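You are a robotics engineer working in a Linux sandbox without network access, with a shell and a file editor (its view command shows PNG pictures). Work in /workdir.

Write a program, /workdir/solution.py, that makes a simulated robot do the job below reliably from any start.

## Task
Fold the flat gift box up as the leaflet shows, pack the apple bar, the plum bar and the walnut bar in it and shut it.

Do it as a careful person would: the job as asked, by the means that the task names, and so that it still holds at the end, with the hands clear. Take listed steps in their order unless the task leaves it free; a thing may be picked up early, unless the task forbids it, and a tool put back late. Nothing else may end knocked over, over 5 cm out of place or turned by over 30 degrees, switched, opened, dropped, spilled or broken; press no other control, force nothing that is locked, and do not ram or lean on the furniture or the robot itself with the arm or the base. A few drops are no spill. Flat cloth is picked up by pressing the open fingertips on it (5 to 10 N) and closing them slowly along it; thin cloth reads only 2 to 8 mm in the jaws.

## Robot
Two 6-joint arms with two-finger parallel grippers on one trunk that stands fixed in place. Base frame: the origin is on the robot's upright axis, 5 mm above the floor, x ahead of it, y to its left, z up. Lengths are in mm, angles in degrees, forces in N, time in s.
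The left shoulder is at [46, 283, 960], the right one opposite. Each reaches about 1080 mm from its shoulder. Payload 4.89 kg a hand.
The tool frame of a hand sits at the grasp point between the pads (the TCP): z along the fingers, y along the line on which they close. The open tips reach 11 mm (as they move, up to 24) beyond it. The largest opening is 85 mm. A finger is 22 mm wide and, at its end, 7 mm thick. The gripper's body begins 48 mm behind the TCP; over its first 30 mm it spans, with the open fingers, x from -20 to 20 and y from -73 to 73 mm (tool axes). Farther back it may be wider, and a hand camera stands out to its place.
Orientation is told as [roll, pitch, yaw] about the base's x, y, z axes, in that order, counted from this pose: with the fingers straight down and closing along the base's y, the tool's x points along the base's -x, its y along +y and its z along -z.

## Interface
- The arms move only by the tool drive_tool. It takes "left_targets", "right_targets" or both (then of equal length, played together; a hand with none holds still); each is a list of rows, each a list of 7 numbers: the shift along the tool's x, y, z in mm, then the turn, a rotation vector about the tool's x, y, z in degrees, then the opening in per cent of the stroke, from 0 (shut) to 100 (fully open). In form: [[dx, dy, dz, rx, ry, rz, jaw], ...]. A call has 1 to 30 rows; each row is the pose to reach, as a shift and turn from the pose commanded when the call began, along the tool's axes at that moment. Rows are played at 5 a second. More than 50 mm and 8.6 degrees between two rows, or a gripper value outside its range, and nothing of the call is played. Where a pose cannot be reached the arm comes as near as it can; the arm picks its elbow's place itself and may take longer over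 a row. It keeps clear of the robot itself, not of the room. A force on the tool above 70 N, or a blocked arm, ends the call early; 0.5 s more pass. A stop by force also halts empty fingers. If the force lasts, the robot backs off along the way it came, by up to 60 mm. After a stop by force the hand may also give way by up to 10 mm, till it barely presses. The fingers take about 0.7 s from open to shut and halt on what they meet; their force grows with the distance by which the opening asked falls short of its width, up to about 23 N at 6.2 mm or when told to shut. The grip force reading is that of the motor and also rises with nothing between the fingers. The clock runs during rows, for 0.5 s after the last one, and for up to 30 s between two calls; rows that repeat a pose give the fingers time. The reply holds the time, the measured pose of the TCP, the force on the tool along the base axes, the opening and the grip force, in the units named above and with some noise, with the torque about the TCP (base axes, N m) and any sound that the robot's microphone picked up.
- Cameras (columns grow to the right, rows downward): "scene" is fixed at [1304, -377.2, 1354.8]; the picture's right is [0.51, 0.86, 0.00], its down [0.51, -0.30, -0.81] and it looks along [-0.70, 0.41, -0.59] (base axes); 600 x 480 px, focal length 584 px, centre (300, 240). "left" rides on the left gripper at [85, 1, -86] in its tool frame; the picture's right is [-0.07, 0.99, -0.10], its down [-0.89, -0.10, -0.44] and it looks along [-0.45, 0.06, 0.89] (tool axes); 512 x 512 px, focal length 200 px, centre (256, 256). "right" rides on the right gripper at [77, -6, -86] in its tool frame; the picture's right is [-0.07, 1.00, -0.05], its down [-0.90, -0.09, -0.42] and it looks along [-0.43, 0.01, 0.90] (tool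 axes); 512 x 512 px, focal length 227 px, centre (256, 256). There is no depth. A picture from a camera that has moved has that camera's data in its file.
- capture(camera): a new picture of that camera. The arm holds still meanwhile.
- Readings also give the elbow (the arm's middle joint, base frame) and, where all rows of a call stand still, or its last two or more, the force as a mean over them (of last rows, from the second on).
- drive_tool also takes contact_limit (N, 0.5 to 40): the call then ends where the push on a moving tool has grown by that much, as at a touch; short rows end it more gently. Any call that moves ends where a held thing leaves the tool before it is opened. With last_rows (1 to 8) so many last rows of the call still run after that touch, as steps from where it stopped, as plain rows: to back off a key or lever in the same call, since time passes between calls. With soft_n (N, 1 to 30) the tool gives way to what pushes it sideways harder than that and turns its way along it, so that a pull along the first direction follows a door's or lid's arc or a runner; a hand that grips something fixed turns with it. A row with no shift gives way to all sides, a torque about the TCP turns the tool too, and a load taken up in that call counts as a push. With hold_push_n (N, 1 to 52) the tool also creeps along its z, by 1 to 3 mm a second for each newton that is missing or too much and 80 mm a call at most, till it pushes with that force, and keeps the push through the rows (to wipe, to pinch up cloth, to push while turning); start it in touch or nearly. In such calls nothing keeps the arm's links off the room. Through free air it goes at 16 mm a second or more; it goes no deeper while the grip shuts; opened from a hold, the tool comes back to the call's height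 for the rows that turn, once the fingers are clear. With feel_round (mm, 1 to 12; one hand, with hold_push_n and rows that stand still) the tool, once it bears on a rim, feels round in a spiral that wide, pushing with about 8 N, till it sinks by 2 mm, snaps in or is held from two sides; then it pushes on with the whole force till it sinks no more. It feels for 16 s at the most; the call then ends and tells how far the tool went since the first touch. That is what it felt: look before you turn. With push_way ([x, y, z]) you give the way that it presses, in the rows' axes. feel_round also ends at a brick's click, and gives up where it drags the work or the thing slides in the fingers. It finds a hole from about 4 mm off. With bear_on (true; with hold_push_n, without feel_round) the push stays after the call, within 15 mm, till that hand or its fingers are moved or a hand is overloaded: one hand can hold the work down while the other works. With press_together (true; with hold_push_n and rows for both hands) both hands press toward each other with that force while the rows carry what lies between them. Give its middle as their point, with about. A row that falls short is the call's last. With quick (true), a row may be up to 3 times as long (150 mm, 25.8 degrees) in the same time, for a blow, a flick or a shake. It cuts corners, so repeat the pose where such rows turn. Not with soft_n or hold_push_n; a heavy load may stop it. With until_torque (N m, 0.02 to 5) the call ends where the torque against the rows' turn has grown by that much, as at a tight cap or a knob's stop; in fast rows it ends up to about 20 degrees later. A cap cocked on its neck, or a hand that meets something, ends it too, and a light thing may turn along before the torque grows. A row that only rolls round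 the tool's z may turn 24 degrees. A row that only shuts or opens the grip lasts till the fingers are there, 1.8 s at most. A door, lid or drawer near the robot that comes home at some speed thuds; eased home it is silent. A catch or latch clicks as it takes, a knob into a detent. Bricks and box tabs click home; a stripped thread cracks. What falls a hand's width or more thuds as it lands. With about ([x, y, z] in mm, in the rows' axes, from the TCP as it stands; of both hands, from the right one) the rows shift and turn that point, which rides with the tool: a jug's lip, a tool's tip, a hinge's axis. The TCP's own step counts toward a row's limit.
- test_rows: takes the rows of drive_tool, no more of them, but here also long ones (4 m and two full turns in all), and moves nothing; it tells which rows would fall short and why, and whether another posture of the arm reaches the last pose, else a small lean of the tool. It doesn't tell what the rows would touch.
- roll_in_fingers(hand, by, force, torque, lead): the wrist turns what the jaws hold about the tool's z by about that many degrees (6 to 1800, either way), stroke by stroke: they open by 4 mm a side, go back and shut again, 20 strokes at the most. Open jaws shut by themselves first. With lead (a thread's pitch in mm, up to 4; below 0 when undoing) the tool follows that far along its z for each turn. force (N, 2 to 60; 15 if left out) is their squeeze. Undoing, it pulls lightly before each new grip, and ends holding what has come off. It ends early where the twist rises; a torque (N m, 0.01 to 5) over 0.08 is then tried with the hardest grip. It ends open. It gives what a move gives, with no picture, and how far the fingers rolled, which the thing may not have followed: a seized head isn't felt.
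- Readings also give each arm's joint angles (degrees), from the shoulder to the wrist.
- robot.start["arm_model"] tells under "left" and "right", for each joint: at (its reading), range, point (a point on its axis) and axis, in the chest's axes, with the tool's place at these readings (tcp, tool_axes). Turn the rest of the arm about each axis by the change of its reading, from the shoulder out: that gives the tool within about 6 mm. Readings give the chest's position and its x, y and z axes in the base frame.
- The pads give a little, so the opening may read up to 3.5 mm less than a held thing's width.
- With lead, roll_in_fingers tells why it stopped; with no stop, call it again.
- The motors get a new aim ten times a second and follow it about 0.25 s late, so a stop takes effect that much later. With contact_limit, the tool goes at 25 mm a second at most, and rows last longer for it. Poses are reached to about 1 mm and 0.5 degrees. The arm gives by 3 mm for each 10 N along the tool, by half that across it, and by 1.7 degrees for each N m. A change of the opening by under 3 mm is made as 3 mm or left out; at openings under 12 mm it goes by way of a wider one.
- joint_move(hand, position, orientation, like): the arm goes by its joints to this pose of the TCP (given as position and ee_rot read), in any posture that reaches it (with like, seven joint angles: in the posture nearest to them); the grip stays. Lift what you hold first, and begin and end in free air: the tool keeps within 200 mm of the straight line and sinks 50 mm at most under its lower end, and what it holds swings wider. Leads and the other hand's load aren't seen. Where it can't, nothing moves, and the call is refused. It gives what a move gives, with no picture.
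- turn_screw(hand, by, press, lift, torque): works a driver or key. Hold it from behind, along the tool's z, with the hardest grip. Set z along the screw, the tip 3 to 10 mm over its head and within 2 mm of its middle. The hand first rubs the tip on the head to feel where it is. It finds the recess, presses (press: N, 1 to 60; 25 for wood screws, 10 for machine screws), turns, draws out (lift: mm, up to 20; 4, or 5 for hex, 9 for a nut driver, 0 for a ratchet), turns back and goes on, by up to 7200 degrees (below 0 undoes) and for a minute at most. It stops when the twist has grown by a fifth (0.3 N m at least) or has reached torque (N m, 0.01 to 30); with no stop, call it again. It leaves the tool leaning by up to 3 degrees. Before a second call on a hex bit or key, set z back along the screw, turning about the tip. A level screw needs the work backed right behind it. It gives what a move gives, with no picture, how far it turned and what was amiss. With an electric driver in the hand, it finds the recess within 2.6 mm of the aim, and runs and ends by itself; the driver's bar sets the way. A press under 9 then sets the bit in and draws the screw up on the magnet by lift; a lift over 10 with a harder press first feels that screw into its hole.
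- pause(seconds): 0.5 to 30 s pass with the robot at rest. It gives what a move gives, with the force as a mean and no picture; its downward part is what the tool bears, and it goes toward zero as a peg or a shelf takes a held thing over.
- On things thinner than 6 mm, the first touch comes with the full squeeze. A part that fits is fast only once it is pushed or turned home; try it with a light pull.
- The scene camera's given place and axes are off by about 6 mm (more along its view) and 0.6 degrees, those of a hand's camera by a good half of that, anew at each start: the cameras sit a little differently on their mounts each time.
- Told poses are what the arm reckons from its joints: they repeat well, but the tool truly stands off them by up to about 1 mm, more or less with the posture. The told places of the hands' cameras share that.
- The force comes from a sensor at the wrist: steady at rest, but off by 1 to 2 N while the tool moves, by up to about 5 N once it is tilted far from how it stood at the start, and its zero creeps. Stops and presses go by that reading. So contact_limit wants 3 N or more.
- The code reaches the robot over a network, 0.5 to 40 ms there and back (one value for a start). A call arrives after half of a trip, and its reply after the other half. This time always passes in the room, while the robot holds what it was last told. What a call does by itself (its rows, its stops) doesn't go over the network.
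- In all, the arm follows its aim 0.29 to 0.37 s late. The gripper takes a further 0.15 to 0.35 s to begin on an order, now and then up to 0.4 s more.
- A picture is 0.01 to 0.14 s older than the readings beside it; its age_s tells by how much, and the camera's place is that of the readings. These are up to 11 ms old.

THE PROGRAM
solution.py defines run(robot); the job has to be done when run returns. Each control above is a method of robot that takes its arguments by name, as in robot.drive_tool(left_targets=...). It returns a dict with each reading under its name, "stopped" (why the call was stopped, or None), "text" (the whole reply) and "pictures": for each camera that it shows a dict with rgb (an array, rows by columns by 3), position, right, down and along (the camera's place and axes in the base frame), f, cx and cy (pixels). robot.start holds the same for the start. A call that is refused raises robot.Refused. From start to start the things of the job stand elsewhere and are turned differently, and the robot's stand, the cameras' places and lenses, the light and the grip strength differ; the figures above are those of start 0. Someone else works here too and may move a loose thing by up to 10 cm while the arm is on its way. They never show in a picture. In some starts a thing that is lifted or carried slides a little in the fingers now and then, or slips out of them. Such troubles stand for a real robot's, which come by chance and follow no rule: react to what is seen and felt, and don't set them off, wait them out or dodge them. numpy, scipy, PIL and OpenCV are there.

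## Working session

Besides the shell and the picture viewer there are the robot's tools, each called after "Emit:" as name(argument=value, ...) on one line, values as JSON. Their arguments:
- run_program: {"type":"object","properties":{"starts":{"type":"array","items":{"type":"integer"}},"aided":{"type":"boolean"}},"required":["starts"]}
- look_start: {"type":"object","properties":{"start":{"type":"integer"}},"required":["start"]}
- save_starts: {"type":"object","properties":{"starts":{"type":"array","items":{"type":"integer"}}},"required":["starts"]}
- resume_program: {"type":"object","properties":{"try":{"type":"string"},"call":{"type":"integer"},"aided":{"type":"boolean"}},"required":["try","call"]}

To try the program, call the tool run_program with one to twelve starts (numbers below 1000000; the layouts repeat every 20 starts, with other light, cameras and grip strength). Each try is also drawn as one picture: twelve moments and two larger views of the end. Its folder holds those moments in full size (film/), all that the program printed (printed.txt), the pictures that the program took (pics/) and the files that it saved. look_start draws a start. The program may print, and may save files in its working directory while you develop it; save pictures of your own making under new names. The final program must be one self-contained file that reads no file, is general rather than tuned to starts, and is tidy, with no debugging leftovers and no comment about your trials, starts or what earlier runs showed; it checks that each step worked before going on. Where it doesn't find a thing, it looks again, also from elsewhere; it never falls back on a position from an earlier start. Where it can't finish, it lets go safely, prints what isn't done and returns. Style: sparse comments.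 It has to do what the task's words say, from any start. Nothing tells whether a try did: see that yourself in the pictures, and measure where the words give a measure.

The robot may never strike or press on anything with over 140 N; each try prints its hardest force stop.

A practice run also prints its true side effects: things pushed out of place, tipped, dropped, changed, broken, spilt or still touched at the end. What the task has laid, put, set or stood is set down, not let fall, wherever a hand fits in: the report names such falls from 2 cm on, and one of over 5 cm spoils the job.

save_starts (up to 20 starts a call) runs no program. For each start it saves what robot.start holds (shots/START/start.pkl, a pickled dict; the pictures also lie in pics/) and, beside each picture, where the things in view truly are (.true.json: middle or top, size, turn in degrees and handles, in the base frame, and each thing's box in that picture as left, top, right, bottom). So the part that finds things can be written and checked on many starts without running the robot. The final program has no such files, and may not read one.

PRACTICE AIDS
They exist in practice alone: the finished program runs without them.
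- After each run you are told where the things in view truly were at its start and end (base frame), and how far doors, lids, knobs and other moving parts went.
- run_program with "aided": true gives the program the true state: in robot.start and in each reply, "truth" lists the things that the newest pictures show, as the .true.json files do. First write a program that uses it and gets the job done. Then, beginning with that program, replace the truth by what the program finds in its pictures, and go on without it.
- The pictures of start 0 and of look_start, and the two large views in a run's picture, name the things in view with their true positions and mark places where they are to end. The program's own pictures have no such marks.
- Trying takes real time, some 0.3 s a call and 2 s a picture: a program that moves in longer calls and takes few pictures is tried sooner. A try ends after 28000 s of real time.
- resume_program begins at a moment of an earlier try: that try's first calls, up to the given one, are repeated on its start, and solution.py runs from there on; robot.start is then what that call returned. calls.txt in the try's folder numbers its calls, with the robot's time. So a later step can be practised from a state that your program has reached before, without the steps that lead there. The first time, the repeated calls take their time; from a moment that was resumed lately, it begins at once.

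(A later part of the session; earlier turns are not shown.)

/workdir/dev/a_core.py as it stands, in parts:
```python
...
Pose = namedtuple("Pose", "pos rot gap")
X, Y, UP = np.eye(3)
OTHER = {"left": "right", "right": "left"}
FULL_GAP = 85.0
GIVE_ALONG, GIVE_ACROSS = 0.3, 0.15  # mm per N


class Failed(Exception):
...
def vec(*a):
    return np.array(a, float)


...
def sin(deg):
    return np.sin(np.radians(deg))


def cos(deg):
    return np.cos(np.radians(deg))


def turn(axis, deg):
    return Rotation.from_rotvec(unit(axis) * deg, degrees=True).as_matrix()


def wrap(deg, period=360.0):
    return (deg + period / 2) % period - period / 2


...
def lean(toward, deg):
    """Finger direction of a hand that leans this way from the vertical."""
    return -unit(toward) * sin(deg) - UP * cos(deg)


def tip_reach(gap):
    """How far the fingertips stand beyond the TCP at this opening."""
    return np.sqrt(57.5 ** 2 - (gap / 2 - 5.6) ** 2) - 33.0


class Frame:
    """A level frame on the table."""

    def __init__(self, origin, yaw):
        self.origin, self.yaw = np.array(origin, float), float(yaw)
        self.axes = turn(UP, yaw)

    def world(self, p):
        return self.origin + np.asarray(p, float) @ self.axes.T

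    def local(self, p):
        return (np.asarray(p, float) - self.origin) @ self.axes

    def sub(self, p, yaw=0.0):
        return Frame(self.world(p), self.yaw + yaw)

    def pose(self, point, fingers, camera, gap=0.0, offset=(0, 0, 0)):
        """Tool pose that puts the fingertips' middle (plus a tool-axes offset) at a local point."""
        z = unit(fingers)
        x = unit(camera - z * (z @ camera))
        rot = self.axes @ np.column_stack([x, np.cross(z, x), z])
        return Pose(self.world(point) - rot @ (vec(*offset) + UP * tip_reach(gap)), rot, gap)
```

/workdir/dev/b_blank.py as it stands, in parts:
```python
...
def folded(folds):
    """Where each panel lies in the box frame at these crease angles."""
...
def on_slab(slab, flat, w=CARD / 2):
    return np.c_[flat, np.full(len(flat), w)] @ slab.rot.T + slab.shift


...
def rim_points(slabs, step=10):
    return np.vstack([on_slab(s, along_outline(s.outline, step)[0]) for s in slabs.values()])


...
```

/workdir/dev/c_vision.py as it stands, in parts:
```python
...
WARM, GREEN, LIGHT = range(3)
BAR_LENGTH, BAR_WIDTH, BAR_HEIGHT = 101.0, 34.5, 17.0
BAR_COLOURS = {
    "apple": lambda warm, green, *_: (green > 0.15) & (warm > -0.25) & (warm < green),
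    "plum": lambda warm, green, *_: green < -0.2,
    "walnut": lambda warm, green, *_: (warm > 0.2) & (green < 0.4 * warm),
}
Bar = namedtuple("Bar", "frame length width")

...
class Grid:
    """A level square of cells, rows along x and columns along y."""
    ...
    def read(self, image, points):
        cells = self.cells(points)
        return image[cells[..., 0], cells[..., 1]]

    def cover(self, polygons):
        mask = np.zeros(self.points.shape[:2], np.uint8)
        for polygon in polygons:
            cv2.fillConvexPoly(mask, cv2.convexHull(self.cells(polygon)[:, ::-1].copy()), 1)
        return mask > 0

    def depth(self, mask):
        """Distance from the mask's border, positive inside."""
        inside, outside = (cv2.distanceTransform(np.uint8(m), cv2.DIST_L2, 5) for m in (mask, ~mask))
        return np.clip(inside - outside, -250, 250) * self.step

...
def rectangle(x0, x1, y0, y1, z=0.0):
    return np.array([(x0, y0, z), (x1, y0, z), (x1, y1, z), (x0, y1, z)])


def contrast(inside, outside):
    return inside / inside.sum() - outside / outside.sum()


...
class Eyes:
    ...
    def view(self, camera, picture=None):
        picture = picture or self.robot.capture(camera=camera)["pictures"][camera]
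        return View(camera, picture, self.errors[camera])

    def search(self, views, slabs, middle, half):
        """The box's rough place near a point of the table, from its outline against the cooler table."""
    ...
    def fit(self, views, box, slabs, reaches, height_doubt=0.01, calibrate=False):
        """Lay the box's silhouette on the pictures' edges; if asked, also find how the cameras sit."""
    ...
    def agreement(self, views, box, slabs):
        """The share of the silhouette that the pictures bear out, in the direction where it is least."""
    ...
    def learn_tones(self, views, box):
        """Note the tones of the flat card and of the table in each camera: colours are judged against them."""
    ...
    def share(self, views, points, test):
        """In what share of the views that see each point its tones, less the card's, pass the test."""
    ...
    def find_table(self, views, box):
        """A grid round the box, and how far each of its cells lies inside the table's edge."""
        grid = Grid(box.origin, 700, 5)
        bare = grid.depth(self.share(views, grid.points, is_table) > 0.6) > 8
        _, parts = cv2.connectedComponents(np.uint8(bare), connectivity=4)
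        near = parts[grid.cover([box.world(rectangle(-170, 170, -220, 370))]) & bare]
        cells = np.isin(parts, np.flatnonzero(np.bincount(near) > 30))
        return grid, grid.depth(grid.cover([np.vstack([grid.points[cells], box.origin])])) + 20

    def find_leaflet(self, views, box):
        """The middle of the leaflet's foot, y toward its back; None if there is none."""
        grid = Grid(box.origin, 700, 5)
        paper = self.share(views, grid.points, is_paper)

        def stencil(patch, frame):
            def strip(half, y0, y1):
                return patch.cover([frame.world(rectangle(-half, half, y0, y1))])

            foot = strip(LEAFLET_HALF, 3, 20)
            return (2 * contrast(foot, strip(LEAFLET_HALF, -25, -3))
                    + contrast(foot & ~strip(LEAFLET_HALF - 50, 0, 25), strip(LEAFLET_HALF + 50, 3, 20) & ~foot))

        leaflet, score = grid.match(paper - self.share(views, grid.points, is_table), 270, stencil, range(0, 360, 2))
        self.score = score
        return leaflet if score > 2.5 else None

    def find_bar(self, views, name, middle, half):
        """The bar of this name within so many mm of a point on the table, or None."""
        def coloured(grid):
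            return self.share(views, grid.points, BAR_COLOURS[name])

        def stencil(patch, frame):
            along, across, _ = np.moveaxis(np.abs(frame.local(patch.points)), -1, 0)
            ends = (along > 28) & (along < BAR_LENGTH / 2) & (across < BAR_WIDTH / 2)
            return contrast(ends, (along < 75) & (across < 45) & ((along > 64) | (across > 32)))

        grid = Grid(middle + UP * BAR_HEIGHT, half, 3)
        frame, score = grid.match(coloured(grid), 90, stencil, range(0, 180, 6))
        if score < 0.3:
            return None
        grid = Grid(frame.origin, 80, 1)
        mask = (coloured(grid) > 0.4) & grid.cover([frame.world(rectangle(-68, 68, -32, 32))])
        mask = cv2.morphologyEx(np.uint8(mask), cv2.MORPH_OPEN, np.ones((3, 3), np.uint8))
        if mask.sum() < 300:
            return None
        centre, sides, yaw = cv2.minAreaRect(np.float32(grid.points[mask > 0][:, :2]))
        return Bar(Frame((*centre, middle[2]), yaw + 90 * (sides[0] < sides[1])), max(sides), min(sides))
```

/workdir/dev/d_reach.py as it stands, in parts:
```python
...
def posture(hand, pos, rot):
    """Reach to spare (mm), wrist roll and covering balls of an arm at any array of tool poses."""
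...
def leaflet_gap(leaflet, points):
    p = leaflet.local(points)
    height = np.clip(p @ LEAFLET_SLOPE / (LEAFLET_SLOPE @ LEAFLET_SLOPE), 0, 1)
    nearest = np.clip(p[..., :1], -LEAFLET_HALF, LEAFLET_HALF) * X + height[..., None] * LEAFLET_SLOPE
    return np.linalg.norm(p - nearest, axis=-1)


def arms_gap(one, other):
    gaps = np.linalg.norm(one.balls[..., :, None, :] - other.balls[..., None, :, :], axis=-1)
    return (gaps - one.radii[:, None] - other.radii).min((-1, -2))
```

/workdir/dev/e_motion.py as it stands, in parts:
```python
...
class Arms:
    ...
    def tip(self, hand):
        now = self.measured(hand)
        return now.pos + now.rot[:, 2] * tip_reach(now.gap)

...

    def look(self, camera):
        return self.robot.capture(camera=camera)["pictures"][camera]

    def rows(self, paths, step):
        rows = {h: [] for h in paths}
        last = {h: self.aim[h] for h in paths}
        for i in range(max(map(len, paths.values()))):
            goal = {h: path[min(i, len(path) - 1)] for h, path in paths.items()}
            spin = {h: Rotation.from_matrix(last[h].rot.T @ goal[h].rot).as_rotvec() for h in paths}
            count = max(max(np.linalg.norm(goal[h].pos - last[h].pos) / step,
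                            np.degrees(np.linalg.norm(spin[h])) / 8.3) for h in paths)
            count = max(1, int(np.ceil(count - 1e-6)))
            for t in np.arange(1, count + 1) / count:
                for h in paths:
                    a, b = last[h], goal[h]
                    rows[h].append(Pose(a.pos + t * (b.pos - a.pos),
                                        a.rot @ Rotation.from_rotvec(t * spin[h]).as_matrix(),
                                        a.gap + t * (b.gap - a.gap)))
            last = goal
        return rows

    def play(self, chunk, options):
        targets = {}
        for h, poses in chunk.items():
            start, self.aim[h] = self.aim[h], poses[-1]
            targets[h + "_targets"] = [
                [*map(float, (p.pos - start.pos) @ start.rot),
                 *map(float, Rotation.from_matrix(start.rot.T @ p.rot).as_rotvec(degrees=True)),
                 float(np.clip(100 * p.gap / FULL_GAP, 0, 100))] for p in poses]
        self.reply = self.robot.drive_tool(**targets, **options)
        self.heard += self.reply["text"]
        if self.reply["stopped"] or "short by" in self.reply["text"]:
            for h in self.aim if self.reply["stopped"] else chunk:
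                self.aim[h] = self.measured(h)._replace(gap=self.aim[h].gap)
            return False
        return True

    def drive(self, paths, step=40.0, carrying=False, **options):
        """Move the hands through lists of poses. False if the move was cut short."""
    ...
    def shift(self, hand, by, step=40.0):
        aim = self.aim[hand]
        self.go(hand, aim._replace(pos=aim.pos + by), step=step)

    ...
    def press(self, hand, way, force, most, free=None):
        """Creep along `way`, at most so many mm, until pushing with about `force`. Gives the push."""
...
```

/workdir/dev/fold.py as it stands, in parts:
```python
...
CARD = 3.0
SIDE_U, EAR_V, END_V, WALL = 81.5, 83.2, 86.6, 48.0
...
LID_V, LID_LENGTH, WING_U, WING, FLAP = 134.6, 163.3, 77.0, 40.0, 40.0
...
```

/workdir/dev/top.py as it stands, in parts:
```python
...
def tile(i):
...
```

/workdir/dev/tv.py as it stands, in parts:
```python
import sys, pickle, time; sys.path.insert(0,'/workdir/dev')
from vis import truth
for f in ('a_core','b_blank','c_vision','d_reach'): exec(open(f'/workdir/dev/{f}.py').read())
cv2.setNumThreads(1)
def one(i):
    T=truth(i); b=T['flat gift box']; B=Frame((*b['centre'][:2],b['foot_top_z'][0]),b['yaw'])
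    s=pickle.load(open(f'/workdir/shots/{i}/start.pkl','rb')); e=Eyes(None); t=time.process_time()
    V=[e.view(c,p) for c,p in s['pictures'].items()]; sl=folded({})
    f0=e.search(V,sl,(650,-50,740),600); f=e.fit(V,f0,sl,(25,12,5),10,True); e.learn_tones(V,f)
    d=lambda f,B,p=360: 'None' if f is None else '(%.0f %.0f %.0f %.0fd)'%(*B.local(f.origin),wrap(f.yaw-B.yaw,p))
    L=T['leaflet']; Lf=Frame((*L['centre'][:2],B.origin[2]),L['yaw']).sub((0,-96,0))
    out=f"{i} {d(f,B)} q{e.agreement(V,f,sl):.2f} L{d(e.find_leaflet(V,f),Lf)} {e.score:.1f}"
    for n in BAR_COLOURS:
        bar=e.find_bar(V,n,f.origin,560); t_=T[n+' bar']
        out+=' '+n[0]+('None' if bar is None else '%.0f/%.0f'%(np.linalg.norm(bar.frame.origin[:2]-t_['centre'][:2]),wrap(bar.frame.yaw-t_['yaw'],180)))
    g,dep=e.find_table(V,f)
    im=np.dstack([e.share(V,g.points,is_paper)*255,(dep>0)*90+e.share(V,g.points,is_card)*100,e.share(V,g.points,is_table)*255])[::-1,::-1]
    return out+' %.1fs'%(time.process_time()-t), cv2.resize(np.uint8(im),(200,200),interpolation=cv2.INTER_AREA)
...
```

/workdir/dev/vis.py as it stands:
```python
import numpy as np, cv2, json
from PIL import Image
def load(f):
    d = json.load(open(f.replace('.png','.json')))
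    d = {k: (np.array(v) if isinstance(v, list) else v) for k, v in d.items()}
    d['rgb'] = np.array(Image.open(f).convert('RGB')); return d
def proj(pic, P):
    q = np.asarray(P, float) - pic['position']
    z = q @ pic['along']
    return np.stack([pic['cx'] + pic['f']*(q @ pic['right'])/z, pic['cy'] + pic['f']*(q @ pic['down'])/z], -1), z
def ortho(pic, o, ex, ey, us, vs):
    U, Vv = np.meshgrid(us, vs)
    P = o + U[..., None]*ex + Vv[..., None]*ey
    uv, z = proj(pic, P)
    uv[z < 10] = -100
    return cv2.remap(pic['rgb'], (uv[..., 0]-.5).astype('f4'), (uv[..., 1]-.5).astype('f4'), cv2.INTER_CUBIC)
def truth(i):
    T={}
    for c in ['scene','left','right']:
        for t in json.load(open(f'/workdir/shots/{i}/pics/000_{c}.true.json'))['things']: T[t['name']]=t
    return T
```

```bash
cd /workdir/dev; python3 - <<'E'
s=open('a_core.py').read()
s=s.replace('''class Frame:''','''def moved(pose, by):
    return pose._replace(pos=pose.pos + by)


def between(a, b, t, twist=0.0):
    spin = Rotation.from_matrix(a.rot.T @ b.rot).as_rotvec()
    return Pose(a.pos + t * (b.pos - a.pos), a.rot @ Rotation.from_rotvec(t * spin).as_matrix() @ turn(UP, t * twist),
                a.gap + t * (b.gap - a.gap))


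class Frame:''')
s=s.replace('''    def pose(self, point''','''    def place(self, pose):
        return Pose(self.world(pose.pos), self.axes @ pose.rot, pose.gap)

    def pose(self, point''')
s=s.replace("GIVE_ALONG, GIVE_ACROSS = 0.3, 0.15  # mm per N\n","").replace('OTHER = {"left": "right", "right": "left"}\n','')
open('a_core.py','w').write(s)

s=open('e_motion.py').read()
a=s.index('    def look('); b=s.index('    def play(')
s=s[:a]+'''    def rows(self, paths, step):
        rows = {h: [] for h in paths}
        last = {h: self.aim[h] for h in paths}
        for i in range(max(map(len, paths.values()))):
            goal = {h: path[min(i, len(path) - 1)] for h, path in paths.items()}
            count = max(max(np.linalg.norm(goal[h].pos - last[h].pos) / step,
                            np.degrees(Rotation.from_matrix(last[h].rot.T @ goal[h].rot).magnitude()) / 8.3) for h in paths)
            count = max(1, int(np.ceil(count - 1e-6)))
            for h in paths:
                rows[h] += [between(last[h], goal[h], (k + 1) / count) for k in range(count)]
            last = goal
        return rows

'''+s[b:]
s=s.replace('''        aim = self.aim[hand]
        self.go(hand, aim._replace(pos=aim.pos + by), step=step)''','''        self.go(hand, moved(self.aim[hand], by), step=step)''')
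open('e_motion.py','w').write(s)

s=open('d_reach.py').read().rstrip()+'''


def lack(value, wanted):
    return np.maximum(wanted - value, 0) ** 2


def stacked(poses):
    return np.array([p.pos for p in poses]), np.array([p.rot for p in poses])


def bar_gap(bar, points):
    beyond = np.abs(bar.frame.local(points)) - (bar.length / 2, bar.width / 2, BAR_HEIGHT)
    return np.linalg.norm(np.maximum(beyond, 0), axis=-1) + np.minimum(beyond.max(-1), 0)


def finger_points(pose):
    """Points on the outside of the fingertips and knuckles."""
    levels = [(11, 0, 0), (11, 13, 6), (18, 31, 43)]
    points = [(x * half, y * (pose.gap / 2 + out), tip_reach(pose.gap) - up)
              for half, out, up in levels for x in (-1, 0, 1) for y in (-1, 1)]
    return pose.pos + np.array(points) @ pose.rot.T


'''
open('d_reach.py','w').write(s)

s=open('c_vision.py').read()
s=s.replace("        self.score = score\n","")
s=s.replace('''    def find_bar(self, views, name, middle, half):
        """The bar of this name within so many mm of a point on the table, or None."""''','''    def find_bar(self, views, name, middle, half, allowed):
        """The bar of this name within so many mm of a point on the table, or None."""''')
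s=s.replace("return self.share(views, grid.points, BAR_COLOURS[name])","return self.share(views, grid.points, BAR_COLOURS[name]) * allowed(grid.points)")
s=s.replace('''        """A grid round the box, and how far each of its cells lies inside the table's edge."""''','''        """A function that tells how far points lie inside the table's edge."""''')
s=s.replace('''        return grid, grid.depth(grid.cover([np.vstack([grid.points[cells], box.origin])])) + 20
''','''        inside = grid.depth(grid.cover([np.vstack([grid.points[cells], box.origin])])) + 20
        return lambda points: grid.read(inside, points)
''')
open('c_vision.py','w').write(s)
E
cat > f_poses.py <<'E'
# ---------------------------------------------------------------- hand poses, in the box frame

BOX = Frame((0, 0, 0), 0)


class Crease:
    """A crease whose panel is worked with the side of the shut fingers; x points out over the flat panel."""

    def __init__(self, foot, yaw, length, camera, tilt=0.0):
        self.frame, self.length, self.camera, self.tilt = Frame(foot, yaw), length, camera, tilt

    def finger(self, out, up, tilt=0.0):
        """The fingertips' edge that faces the crease at (out, up) from its foot."""
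        return self.frame.pose((out, 0, up), lean(X, tilt), self.camera, 0.0, self.camera * (-11, -7, 0))

    def beside(self, up=0.0):
        return self.finger(self.length + 4, up)

    def holding(self, angle, lag=11.0):
        """The panel held at this angle, the fingertips `lag` short of its edge."""
        tilt = np.interp(angle, [70, 140], [0, self.tilt])
        edge = self.length * vec(cos(angle), sin(angle)) + CARD / 2 * vec(sin(angle), 1 - cos(angle))
        back = min(tilt, 90 - angle)
        return self.finger(*(edge - lag * vec(sin(back), cos(back))), tilt)


class Hand:
    """s is the sign of u on this hand's side of the box, far the sign of v away from the robot."""

    def __init__(self, name, box):
        self.name, self.far = name, 1 if box.axes[0, 1] > 0 else -1
        self.s = self.far if name == "right" else -self.far
        self.out = X * self.s

    def at(self, u, v, w, gap=0.0, tilt=0.0):
        return BOX.pose((self.s * u, v, w), lean(self.out, tilt), self.out, gap)

    def watching(self, v=0.0):
        return self.at(135, v, 95)

    def holding(self, u, v, w, gap=45.0):
        return BOX.pose((self.s * u, v, w), lean(self.out, 25), self.out, gap, (11, 0, 0))

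    def side(self, v=0.0):
        return Crease((self.s * SIDE_U, v, 0), 90 - 90 * self.s, WALL, X, 20)

    def inner(self, u=0.0):
        return Crease((self.s * u, -END_V - WALL, 0), -90, INNER_LENGTH, Y * self.s)

    def wing(self):
        return Crease((self.s * WING_U, 230, 0), 90 - 90 * self.s, RIM, X)

    def flap(self):
        return Crease((self.s * 20, FLAP_V, 0), 90, RIM, -X * self.far)

    def at_ear(self, end, angle, w=26.0):
        along, normal = vec(-self.s * sin(angle), end * cos(angle), 0), vec(self.s * cos(angle), end * sin(angle), 0)
        clear = CARD / 2 + 11 * abs(normal[0]) + 9 * abs(normal[1])
        crease = vec(self.s * (SIDE_U + 0.105 * w), end * EAR_V, w)
        return BOX.pose(crease + along * 42 + normal * clear, lean(self.out, 6), self.out)

    def at_front(self, out, up, gap=0.0, tilt=0.0, u=24.0):
        """The outer pad's lower edge at (out, up) from the front crease."""
        return BOX.pose((self.s * u, -END_V - out, up + 1), lean(-Y, tilt) - self.out * 0.2, self.out,
                        gap, (0, self.s * gap / 2, 0))

    def on_rim(self, w):
        return BOX.pose((self.s * 45, -EAR_V, w), lean(self.out * 0.4 - Y, 35), self.out)

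    def round_flap(self, angle, w, gap, slack=0.0):
        """Astride the standing flap while the lid and back wall are lifted by this angle."""
        hinge, spin = vec(0, END_V, CARD / 2), turn(X, angle)
        return BOX.pose(hinge + spin @ (vec(self.s * 35, FLAP_V + slack, w) - hinge), spin @ -UP, self.out, gap)

    def behind_lid(self, angle):
        return Crease((self.s * 25, END_V, 0), 90, WALL + LID_LENGTH, -X * self.far).holding(angle, 20)

    def behind_back(self, out, up):
        return Crease((self.s * 25, END_V + CARD / 2, 0), 90, WALL, -X * self.far).finger(out, up)

    def over_wing(self, ajar, u, spread=1.0):
        """One finger on the lid that stands so far ajar, the other beside its wing, u from the middle."""
        gap, skew = 50 * spread, 27 * spread
        along, normal = vec(0, -cos(ajar), sin(ajar)), vec(0, sin(ajar), cos(ajar))
        across = self.out * cos(skew) - normal * sin(skew)
        corner = vec(self.s * u, END_V, CARD / 2 + WALL) + along * 132 + normal * (CARD / 2 - gap * sin(skew))
        way = self.s * self.far
        return BOX.pose(corner, across * across[2] - UP, np.cross(across, UP) * way, gap, (11 * self.far, -way * gap / 2, 0))

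    def over_flap(self, ajar, beyond):
        """One finger on the lid, the other before its flap, so far beyond the flap's crease."""
        gap, skew = 52, 25
        along, normal = vec(0, -cos(ajar), sin(ajar)), vec(0, sin(ajar), cos(ajar))
        corner = (vec(self.s * 30, END_V, CARD / 2 + WALL) + along * (LID_LENGTH + beyond)
                  + normal * (CARD / 2 - gap * sin(skew)))
        return BOX.pose(corner, lean(-Y, skew - ajar) - self.out * 0.15, self.out, gap, (11, self.s * gap / 2, 0))

    def tray_poses(self, leads):
        poses = [self.holding(25, 0, 0), self.side().beside(), self.at_ear(1, -42), self.at_ear(-1, -42),
                 self.at_ear(1, 20), self.at_ear(-1, 20)]
        if leads:
            return poses + [self.inner().beside(), self.at_front(124, 4), self.at_front(85, 80, 70, 42),
                            self.at_front(45, 32, 70, 42)]
        return poses + [self.holding(35, 36, 0), self.holding(58, -EAR_V, WALL, 0)]

    def lid_poses(self, leads):
        poses = [self.holding(25, 200, 0), self.wing().beside(), self.over_wing(58, 102), self.over_wing(18, 95)]
        if leads:
            return poses + [self.flap().beside(), self.round_flap(55, 18, 0), self.behind_lid(8)]
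        return poses + [self.on_rim(WALL), self.over_flap(18, 20), self.over_flap(0, 25)]


E
cat > g_job.py <<'E'
# ---------------------------------------------------------------- the workplace

TABLE_GUESS = vec(650, -50, 740)
DOWNWARD = np.diag([-1.0, 1.0, -1.0])
LOOKOUTS = [((620, 120), (600, -240)), ((760, 200), (760, -120)), ((450, 60), (450, -300))]
PARKS = {"left": (430, 400), "right": (430, -480)}
HIGH = 1090.0


class Bench:
    """Knows where things are, and takes the hands there."""

    def __init__(self, robot):
        self.arms, self.eyes = Arms(robot), Eyes(robot)
        self.views = [self.eyes.view(*item) for item in robot.start["pictures"].items()]
        self.box, self.folds, self.bars = Frame(TABLE_GUESS, 0), {}, {}
        self.leaflet = self.table = self.hands = None

    def other(self, hand):
        return self.hands[hand is self.hands[0]]

    def strain(self, name, pos, rot):
        """How near poses come to the end of the reach or to the leaflet; 0 is comfortable."""
        arm = posture(name, pos, rot)
        gaps = (leaflet_gap(self.leaflet, arm.balls) - arm.radii).min(-1) if self.leaflet else np.inf
        return (lack(arm.spare, 35) + 20 * lack(arm.spare, 8) + lack(gaps, 30)).sum(-1)

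    def crowding(self, poses, but=None):
        """How near the fingers come to the bars on the table."""
        points = np.vstack([finger_points(p) for p in poses])
        return sum(20 * lack(bar_gap(bar, points).min(), 6) for name, bar in self.bars.items() if name != but)

    def route(self, name, goal, over):
        """A way to a pose with the fingertips at least so high, clear of the leaflet and the wrist's stop."""
        idle = next(posture(h, *aim[:2]) for h, aim in self.arms.aim.items() if h != name)
        routes = []
        for extra in (0, 60, 130, 220):
            level = self.box.origin[2] + over + tip_reach(0) + extra
            ends = [moved(p, UP * max(0, level - p.pos[2])) for p in (self.arms.aim[name], goal)]
            for twist in (0, 360, -360):
                path = [between(*ends, t, twist) for t in np.linspace(0, 1, 13)]
                arm = posture(name, *stacked(path))
                cost = (self.strain(name, *stacked(path)) + lack(arms_gap(arm, idle), 15).sum() + 25 * extra
                        + abs(twist) + 1e7 * (np.abs(np.diff(arm.roll)).max() > 180))
                routes.append((cost, (path[::2] if twist else ends) + [goal]))
        return min(routes, key=lambda r: r[0])[1]

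    def fly(self, name, goal, over=80):
        self.arms.go(name, *self.route(name, goal, over))

    def travel(self, hand, goal, over=80):
        self.fly(hand.name, self.box.place(goal), over)

    def go(self, hand, *poses, step=40.0):
        self.arms.go(hand.name, *map(self.box.place, poses), step=step)

    def go_both(self, poses_of, step=20.0):
        if not self.arms.drive({h.name: [self.box.place(p) for p in poses_of(h)] for h in self.hands}, step):
            raise Failed("the hands were held up")

    def park(self, name):
        goal = Pose(vec(*PARKS[name], HIGH), DOWNWARD, 0.0)
        if np.linalg.norm(self.arms.aim[name].pos - goal.pos) > 20:
            self.fly(name, goal, 150)

    def look(self, *cameras):
        self.views = [self.eyes.view(c) for c in cameras or ("left", "right", "scene")]
        return self.views

    def look_around(self):
        """Yields the newest pictures, and then new ones from other places."""
        yield self.views
        for spots in LOOKOUTS:
            for name in PARKS:
                self.park(name)
            for name, spot in zip(PARKS, spots):
                self.fly(name, Pose(vec(*spot, HIGH), DOWNWARD, FULL_GAP))
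            yield self.look()

    def find_blank(self):
        flat = folded({})
        for views in self.look_around():
            box = self.eyes.search(views, flat, TABLE_GUESS, 600)
            box = self.eyes.fit(views, box, flat, (25, 12, 5), height_doubt=10, calibrate=True)
            if self.eyes.agreement(views, box, flat) > 0.55:
                self.eyes.learn_tones(views, box)
                self.box, self.hands = box, [Hand(name, box) for name in PARKS]
                self.leaflet, self.table = self.eyes.find_leaflet(views, box), self.eyes.find_table(views, box)
                if self.leaflet:
                    return
        if not self.hands:
            raise Failed("the flat box is not to be seen")

    def survey(self):
        """Find the blank, the table's height and how the cameras sit."""
        flat, eyes = folded({}), self.eyes
        for _ in range(3):
            self.find_blank()
            sets = []
            for u, v, w, swing in ((115, 20, 200, 70), (105, 0, 110, 0), (85, -50, 55, 25)):
                for hand in sorted(self.hands, key=lambda h: h.s * self.box.local(self.arms.aim[h.name].pos)[0]):
                    camera = hand.out * cos(swing) - Y * hand.far * sin(swing)
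                    self.travel(hand, BOX.pose((hand.s * u, hand.far * v, w), -UP, camera), 0)
                sets.append(self.look("left", "right"))
            height = self.feel_table()
            sets.append(self.look())
            views = sum(sets, [])
            box = eyes.fit(views, Frame((*self.box.origin[:2], height), self.box.yaw), flat, (12, 6, 3), calibrate=True)
            if min(eyes.agreement(pictures, box, flat) for pictures in sets) > 0.55:
                self.box = box
                eyes.learn_tones(views, box)
                for name in BAR_COLOURS:
                    self.spot_bar(name, views)
                return
        raise Failed("the flat box could not be measured")

    def feel_table(self):
        hand = min(self.hands, key=lambda h: self.strain(h.name, *stacked([self.box.place(h.at(50, 0, 0))])))
        self.travel(self.other(hand), self.other(hand).watching())
        self.travel(hand, hand.at(50, 0, CARD + 12), 40)
        if self.arms.press(hand.name, -UP, 8, 30) < 4:
            raise Failed("the table is not where it was seen")
        height = self.arms.tip(hand.name)[2] - CARD
        self.travel(hand, hand.watching())
        return height

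    def track(self, *cameras):
        """Measure the box anew; gives how far it has moved."""
        slabs, before, eyes = folded(self.folds), self.box, self.eyes
        box = eyes.fit(self.look(*cameras), before, slabs, (9, 4))
        if eyes.agreement(self.views, box, slabs) < 0.5:
            views = self.look()
            starts = before, eyes.search(views, slabs, before.origin, 450)
            box = max((eyes.fit(views, start, slabs, (25, 12, 5, 3)) for start in starts),
                      key=lambda found: eyes.agreement(views, found, slabs))
            if eyes.agreement(views, box, slabs) < 0.35:
                raise Failed("the box is lost from sight")
        self.box = box
        return np.linalg.norm(box.origin - before.origin) + 2 * abs(wrap(box.yaw - before.yaw))

    def spot_bar(self, name, views, middle=None, half=560):
        def allowed(points):
            return (self.table(points) > 20) & (leaflet_gap(self.leaflet, points) > 8 if self.leaflet else True)

        bar = self.eyes.find_bar(views, name, self.box.origin if middle is None else middle, half, allowed)
        if bar:
            self.bars[name] = bar
        return bar

    def best_place(self, poses_of, shifts, turns, rests):
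        """Where the box should lie for some work, and which hand should lead it."""
        rim, frames = rim_points(folded(self.folds), 25), [self.box]
        for shift in shifts:
            for angle in turns:
                way = [Frame(self.box.origin + t * shift, self.box.yaw + t * angle) for t in (0.25, 0.5, 0.75, 1)]
                if self.table(way[-1].world(rests)).min() > 0:
                    swept = np.vstack([frame.world(rim) for frame in way])
                    if (all(bar_gap(bar, swept).min() > 5 for bar in self.bars.values())
                            and (not self.leaflet or leaflet_gap(self.leaflet, swept).min() > 25)):
                        frames.append(way[-1])
        origins, axes = np.array([f.origin for f in frames]), np.array([f.axes for f in frames])
        effort = vec(*[np.linalg.norm(f.origin - self.box.origin) + 2 * abs(f.yaw - self.box.yaw) for f in frames])
        costs = np.tile(effort + 200 * (effort > 0), (2, 1))
        for cost, lead in zip(costs, self.hands):
            for hand in self.hands:
                pos, rot = stacked(poses_of(hand, hand is lead))
                cost += self.strain(hand.name, origins[:, None] + pos @ axes.transpose(0, 2, 1), axes[:, None] @ rot)
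        lead, place = np.unravel_index(costs.argmin(), costs.shape)
        return frames[place], self.hands[lead]

    def way_to(self, place, pose):
        """A pose carried along with the box on its way to a place."""
        shift, angle = place.origin - self.box.origin, wrap(place.yaw - self.box.yaw)
        return [Frame(self.box.origin + t * shift, self.box.yaw + t * angle).place(pose) for t in np.linspace(0, 1, 9)]

    def easiest(self, poses_of):
        return min(self.hands, key=lambda hand: self.strain(hand.name, *stacked(poses_of(hand))))


E
cat > tp.py <<'E'
import sys, pickle, time; sys.path.insert(0,'/workdir/dev')
from vis import truth
for f in ('a_core','b_blank','c_vision','d_reach','e_motion','f_poses','g_job'): exec(open(f'/workdir/dev/{f}.py').read())
cv2.setNumThreads(1)
def rep(b,fn,frame,lead):
    o=''
    for h in b.hands:
        P=[frame.place(p) for p in fn(h,h is lead)]; a=posture(h.name,*stacked(P)); g=(leaflet_gap(b.leaflet,a.balls)-a.radii).min(-1)
        if a.spare.min()<25: o+=' %sR%d:%.0f'%(h.name[0],a.spare.argmin(),a.spare.min())
        if g.min()<20: o+=' %sL%d:%.0f'%(h.name[0],g.argmin(),g.min())
    return '(%.0f %.0f %.0f) %s%s'%(*(frame.origin-b.box.origin)[:2],frame.yaw-b.box.yaw,lead.name[0].upper(),o)
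def one(i):
    class R: start=pickle.load(open(f'/workdir/shots/{i}/start.pkl','rb'))
    b=Bench(R); b.find_blank(); T=truth(i); o=f'{i}'
    for n in BAR_COLOURS:
        bar=b.spot_bar(n,b.views); e=999 if not bar else np.linalg.norm(bar.frame.origin[:2]-T[n+' bar']['centre'][:2])
        if e>14: o+=f' {n}!{e:.0f}'
    sh=lambda r,st: np.mgrid[-r:r+1:st,-r:r+1:st,0:1].reshape(3,-1).T
    t=time.process_time()
    o+=' stay '+rep(b,Hand.tray_poses,*b.best_place(Hand.tray_poses,[],[0],None))
    o+=' | tray '+rep(b,Hand.tray_poses,*b.best_place(Hand.tray_poses,sh(120,20),[0],rectangle(-85,85,-100,130)))
    b.bars={}; b.folds={k:90 for k in PANELS if k[0] in('side','ear') or k in('front','top','inner')}
    o+=' | lid '+rep(b,Hand.lid_poses,*b.best_place(Hand.lid_poses,sh(250,25),range(-45,46,15),rectangle(-85,85,-100,240)))
    return o+' %.1fs'%(time.process_time()-t)
from multiprocessing import Pool
with Pool(2) as p: print('\n'.join(p.map(one,range(20))))
E
OMP_NUM_THREADS=1 python3 tp.py
```

```text
0 walnut!499 stay (0 0 0) L | tray (0 0 0) L | lid (-50 0 15) L 0.3s
1 stay (0 0 0) L | tray (0 0 0) L | lid (-150 0 0) L 0.4s
2 stay (0 0 0) R rR8:11 | tray (-20 -20 0) R | lid (-50 0 0) L 0.3s
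3 stay (0 0 0) L | tray (0 0 0) L | lid (-25 25 0) R 0.3s
4 stay (0 0 0) L lR4:6 lL4:18 | tray (-40 0 0) L | lid (-100 25 0) R 0.4s
5 stay (0 0 0) L | tray (0 0 0) L | lid (0 0 0) R 0.3s
6 stay (0 0 0) R lR5:12 rR8:22 | tray (-20 20 0) R | lid (0 0 0) L 0.3s
7 stay (0 0 0) R | tray (0 0 0) R | lid (0 0 0) R 0.3s
8 stay (0 0 0) L rR3:-23 | tray (0 0 0) L rR3:-23 | lid (0 0 0) R rR3:14 0.2s
9 stay (0 0 0) L | tray (0 0 0) L | lid (-100 0 0) R 0.3s
10 stay (0 0 0) L | tray (0 0 0) L | lid (-75 -25 0) L 0.3s
11 stay (0 0 0) L lR4:24 | tray (0 0 0) L lR4:24 | lid (-25 0 15) R 0.3s
12 stay (0 0 0) L lR4:-3 lL4:14 | tray (-60 0 0) L | lid (-50 -25 30) R 0.3s
13 stay (0 0 0) R | tray (0 0 0) R | lid (0 50 30) R 0.2s
14 stay (0 0 0) L | tray (0 0 0) L | lid (-50 0 15) R 0.3s
15 stay (0 0 0) L | tray (0 0 0) L | lid (0 0 0) R lL0:19 0.3s
16 walnut!463 stay (0 0 0) L | tray (0 0 0) L | lid (-125 0 0) R 0.4s
17 stay (0 0 0) L | tray (0 0 0) L | lid (-75 0 0) R 0.3s
18 stay (0 0 0) L | tray (0 0 0) L | lid (0 0 0) R lR1:21 0.3s
19 stay (0 0 0) L | tray (0 0 0) L | lid (-100 -25 15) L 0.3s
```

```bash
cd /workdir/dev; cat > /tmp/s.py <<'E'
import sys, pickle, time; sys.path.insert(0,'/workdir/dev')
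from vis import truth
for f in ('a_core','b_blank','c_vision','d_reach','e_motion','f_poses','g_job'): exec(open(f'/workdir/dev/{f}.py').read())
cv2.setNumThreads(1)
def one(i):
    class R: start=pickle.load(open(f'/workdir/shots/{i}/start.pkl','rb'))
    b=Bench(R); b.find_blank(); T=truth(i); out={}
    for n in BAR_COLOURS:
        t=T[n+' bar']; F=Frame((*t['centre'][:2],t['foot_top_z'][1]),t['yaw'])
        P=F.world([(x,y,0) for x in (-40,-36,-33,33,36,40) for y in (-6,0,6)])
        out[n]=np.nanmedian([np.nanmedian(v.at(P),0)-b.eyes.card[v.camera] for v in b.views if v.camera in b.eyes.card],0)
    bar=b.spot_bar('walnut',b.views)
    out['e']=(bar.frame.origin[:2].round(), b.table(bar.frame.origin)) if bar and np.linalg.norm(bar.frame.origin[:2]-T['walnut bar']['centre'][:2])>20 else ''
    return out
from multiprocessing import Pool
import warnings; warnings.simplefilter('ignore')
with Pool(2) as p: R=p.map(one,range(40))
for i in np.argsort([r['walnut'][0] for r in R])[:12]: print(i,R[i]['walnut'].round(2),R[i]['e'])
for n in BAR_COLOURS: A=np.array([r[n] for r in R]); print(n,np.percentile(A,[0,10,50,90,100],axis=0).round(2).T.tolist())
print([(i,r['e']) for i,r in enumerate(R) if r['e']])
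E
OMP_NUM_THREADS=1 python3 /tmp/s.py
```

```text
22 [ 0.02 -0.05  0.  ] (array([1061., -116.]), np.float32(202.75195))
31 [ 0.15 -0.06 -0.11] 
4 [ 0.18  0.01 -0.14] 
16 [ 0.3  -0.01 -0.22] (array([1189.,  -48.]), np.float32(140.0))
2 [ 0.33 -0.07 -0.08] 
27 [ 0.33 -0.04  0.02] 
1 [ 0.34 -0.05  0.02] 
0 [ 0.35 -0.01 -0.21] (array([1160.,  138.]), np.float32(256.73645))
5 [ 0.36 -0.04  0.05] 
7 [ 0.4  -0.01 -0.18] 
26 [ 0.4  -0.02  0.04] 
18 [ 0.42  0.09 -0.21] 
apple [[-0.22, -0.1, 0.04, 0.1, 0.16], [-0.0, 0.2, 0.31, 0.37, 0.42], [-0.89, -0.27, -0.17, -0.05, -0.02]]
plum [[-0.48, -0.41, -0.36, -0.31, -0.26], [-0.53, -0.46, -0.39, -0.29, -0.16], [-0.63, -0.45, -0.31, -0.14, -0.04]]
walnut [[0.02, 0.33, 0.5, 0.68, 0.81], [-0.07, -0.05, 0.02, 0.11, 0.17], [-0.3, -0.22, -0.14, 0.02, 0.05]]
[(0, (array([1160.,  138.]), np.float32(256.73645))), (16, (array([1189.,  -48.]), np.float32(140.0))), (22, (array([1061., -116.]), np.float32(202.75195)))]
```

```bash
cd /workdir/dev; cat > /tmp/s.py <<'E'
import sys; sys.path.insert(0,'/workdir/dev')
from vis import *
rows=[]
for i in (22,31,4,0,16):
    T=truth(i); c=np.array(T['walnut bar']['centre'])
    rows.append(np.vstack([ortho(load(f'/workdir/shots/{i}/pics/000_{k}.png'),c,np.array([0,1.,0]),np.array([1.,0,0]),np.arange(120,-180,-1),np.arange(100,-100,-1)) for k in ('left','right','scene')]))
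Image.fromarray(np.hstack(rows)).save('/tmp/m.png')
E
rm /tmp/m.png; python3 /tmp/s.py
```

```text
(no output)
```

View /tmp/m.png

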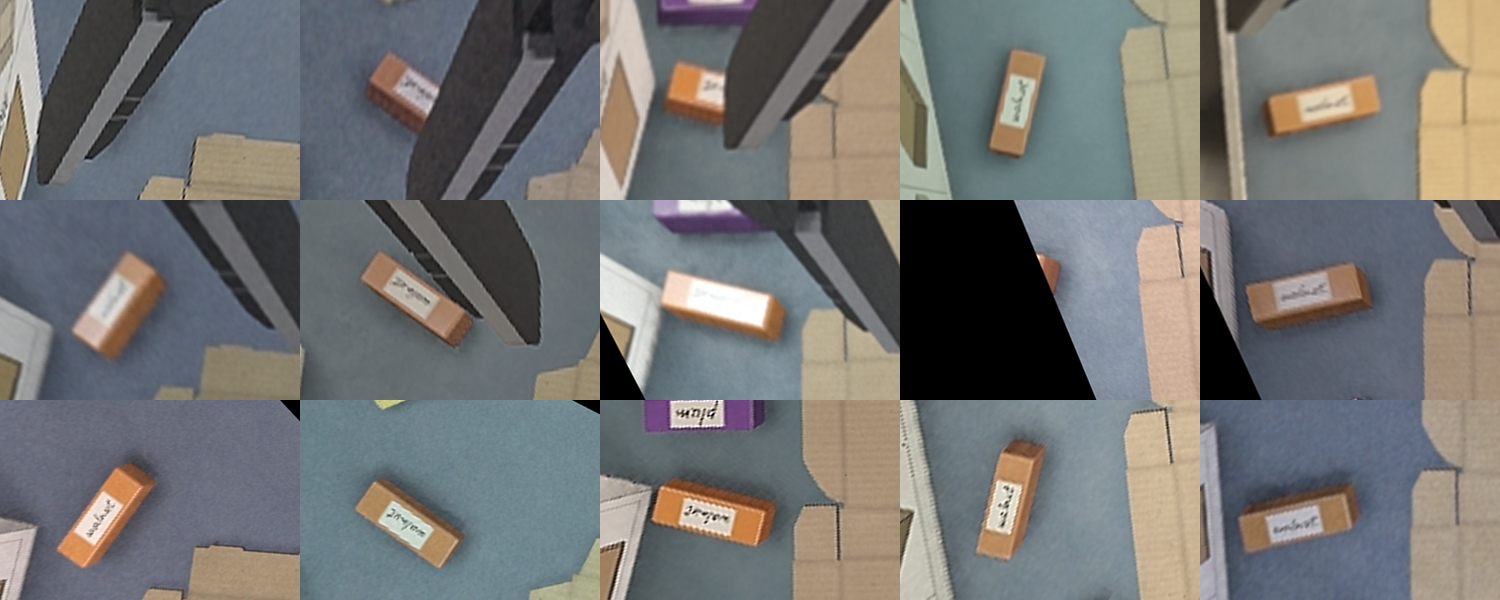

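```bash
cd /workdir/dev; python3 - <<'E'
s=open('c_vision.py').read()
a=s.index('BAR_COLOURS = {'); b=s.index('Bar = namedtuple')
s=s[:a]+'BAR_HUES = {"apple": (32, 95), "plum": (-135, -70), "walnut": (-18, 22)}\n'+s[b:]
a=s.index('    def find_bar(self')
s=s[:a]+'''    def bar_maps(self, views, name, box, slabs, grid):
        """Where the views show a bar's colour, and where the table or the box."""
        def tinted(warm, green, light, table):
            tint = warm - table[WARM] / 2 + 1j * (green + 0.02)
            return (np.abs(tint) > 0.13) & (np.digitize(np.angle(tint, deg=True), BAR_HUES[name]) == 1)

        def shadow(view, slab):
            rays = box.world(on_slab(slab, slab.outline)) - view.eye
            return view.eye + rays * (grid.corner[2] - view.eye[2]) / rays[:, 2:]

        coloured, ground, seen = np.zeros((3, *grid.points.shape[:2]))
        for view in views:
            on_box = grid.depth(grid.cover(shadow(view, slab) for slab in slabs.values())) > -7
            card = self.share([view], grid.points, lambda warm, green, *_: (warm < 0.2) & (np.abs(green) < 0.12)) * on_box
            coloured += self.share([view], grid.points, tinted) * (1 - card)
            ground += np.maximum(self.share([view], grid.points, is_table), card)
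            seen += self.share([view], grid.points, lambda *_: True)
        return coloured / np.maximum(seen, 1), ground / np.maximum(seen, 1)

    def find_bar(self, views, name, box, slabs, middle, half, allowed):
        """The bar of this name within so many mm of a point on the table, or None."""
        def stencil(patch, frame):
            along, across, _ = np.moveaxis(np.abs(frame.local(patch.points)), -1, 0)
            ends = (along > 28) & (along < BAR_LENGTH / 2 - 2) & (across < BAR_WIDTH / 2 - 2)
            label = (along < 20) & (across < 9)
            return contrast(ends, (along < 75) & (across < 42) & ((along > 62) | (across > 28))) - label / label.sum() / 2

        grid = Grid(middle + UP * BAR_HEIGHT, half, 3)
        coloured, ground = self.bar_maps(views, name, box, slabs, grid)
        frame, score = grid.match(coloured * allowed(grid.points) - ground / 2, 90, stencil, range(0, 180, 6))
        if score < 0.7:
            return None
        grid = Grid(frame.origin, 80, 1)
        coloured, _ = self.bar_maps(views, name, box, slabs, grid)
        mask = (coloured > 0.45) & allowed(grid.points) & grid.cover([frame.world(rectangle(-66, 66, -27, 27))])
        mask = cv2.morphologyEx(np.uint8(mask), cv2.MORPH_OPEN, np.ones((5, 5), np.uint8))
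        if mask.sum() < 300:
            return None
        centre, sides, yaw = cv2.minAreaRect(np.float32(grid.points[mask > 0][:, :2]))
        return Bar(Frame((*centre, middle[2]), yaw + 90 * (sides[0] < sides[1])), max(sides), min(sides))


'''
open('c_vision.py','w').write(s)
s=open('g_job.py').read()
s=s.replace('BAR_COLOURS','BAR_HUES')
s=s.replace('''            return (self.table(points) > 20) & (leaflet_gap(self.leaflet, points) > 8 if self.leaflet else True)

        bar = self.eyes.find_bar(views, name, self.box.origin if middle is None else middle, half, allowed)
''','''            x, y, _ = np.moveaxis(self.leaflet.local(points), -1, 0) if self.leaflet else -Y
            return (self.table(points) > 15) & ((y < 0) | (np.abs(x) > LEAFLET_HALF + 1.5 * y))

        middle = self.box.origin if middle is None else middle
        bar = self.eyes.find_bar(views, name, self.box, folded(self.folds), middle, half, allowed)
''')
open('g_job.py','w').write(s)
E
git -C /workdir status >/dev/null 2>&1; mv g_job.py g_bench.py; sed -i 's/g_job/g_bench/; s/BAR_COLOURS/BAR_HUES/' tp.py
cat > tv.py <<'E'
import sys, pickle, time; sys.path.insert(0,'/workdir/dev')
from vis import truth
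for f in ('a_core','b_blank','c_vision','d_reach','e_motion','f_poses','g_bench'): exec(open(f'/workdir/dev/{f}.py').read())
cv2.setNumThreads(1)
m=Grid.match; S=[]
def match(*a): r=m(*a); S.append(r[1]); return r
Grid.match=match
def one(i):
    class R: start=pickle.load(open(f'/workdir/shots/{i}/start.pkl','rb'))
    b=Bench(R); b.find_blank(); T=truth(i); out=f'{i}'; t=time.process_time()
    for n in BAR_HUES:
        bar=b.spot_bar(n,b.views); t_=T[n+' bar']
        out+=' '+n[0]+('None' if bar is None else '%.0f/%.0f'%(np.linalg.norm(bar.frame.origin[:2]-t_['centre'][:2]),wrap(bar.frame.yaw-t_['yaw'],180)))+':%.1f'%S[-1]
    return out+(' %.1fs'%(time.process_time()-t) if i==0 else '')
from multiprocessing import Pool
with Pool(2) as p: print(' | '.join(p.map(one,range(40))))
E
OMP_NUM_THREADS=1 python3 tv.py
```

```text
0 a6/0:1.5 p6/-0:1.4 w5/-0:1.4 1.0s | 1 a3/-0:1.5 p8/-0:1.3 w3/1:1.4 | 2 a6/-3:1.3 p6/1:1.4 w8/-2:1.3 | 3 a5/0:1.5 p6/-3:1.5 w8/1:1.2 | 4 a4/-0:1.4 p6/-1:1.3 w4/6:1.0 | 5 a5/-2:1.4 p8/1:1.1 w7/0:1.3 | 6 a13/1:1.2 p7/-1:1.5 w7/-0:1.5 | 7 a3/-2:1.2 p5/2:1.2 w8/-1:1.3 | 8 a3/-0:1.4 p9/-2:1.1 w2/1:1.4 | 9 a5/0:1.5 p4/1:1.4 w9/0:1.4 | 10 a11/0:1.4 p9/0:1.2 w8/0:1.4 | 11 a2/2:1.2 p8/1:1.4 w4/-1:1.3 | 12 a40/-85:0.9 p3/-2:1.4 w6/-2:1.2 | 13 a1/0:1.5 p6/2:1.5 w3/-0:1.5 | 14 a2/-0:1.4 p3/0:1.1 w3/1:1.4 | 15 a3/-1:1.3 p5/-0:1.1 w5/-1:1.3 | 16 a5/0:1.4 p1/0:1.3 w10/-0:1.4 | 17 a3/-0:1.5 p2/-0:1.4 w2/0:1.5 | 18 a3/0:1.5 p10/1:1.3 w7/0:1.4 | 19 a2/-0:1.3 p1/0:1.3 w3/-1:1.4 | 20 a9/-0:1.3 p5/-0:1.4 w2/0:1.4 | 21 a7/-0:1.5 p5/-1:1.3 w7/1:1.4 | 22 a1/-2:1.4 p6/-0:1.4 w13/17:1.0 | 23 a2/0:1.5 p4/2:1.5 w5/0:1.4 | 24 a6/-1:1.5 p9/-1:1.4 w11/-0:1.3 | 25 a5/0:1.3 p8/-0:1.4 w4/1:1.2 | 26 a9/-0:1.4 p5/0:1.4 w8/0:1.3 | 27 a4/-0:1.3 p6/-0:1.4 w2/0:1.5 | 28 a8/-0:1.4 p7/-0:1.2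 w4/0:1.3 | 29 a7/0:1.5 p5/1:1.4 w8/3:1.4 | 30 a10/-0:1.4 p7/0:1.5 w2/0:1.5 | 31 a7/-1:1.4 p4/-0:1.4 w12/5:1.2 | 32 a2/-3:1.1 p6/-0:1.3 w6/-0:1.4 | 33 a5/0:1.2 p4/-1:1.4 w6/-1:1.4 | 34 a3/-1:1.3 p6/-0:1.2 w6/0:1.3 | 35 a7/-0:1.4 p6/-0:1.4 w8/-1:1.3 | 36 a5/-0:1.5 p4/-0:1.5 w9/1:1.3 | 37 a4/0:1.1 p5/1:1.1 w6/1:1.4 | 38 a5/0:1.5 p6/1:1.2 w7/1:1.4 | 39 a2/1:1.3 p2/0:1.3 w8/0:1.4
```

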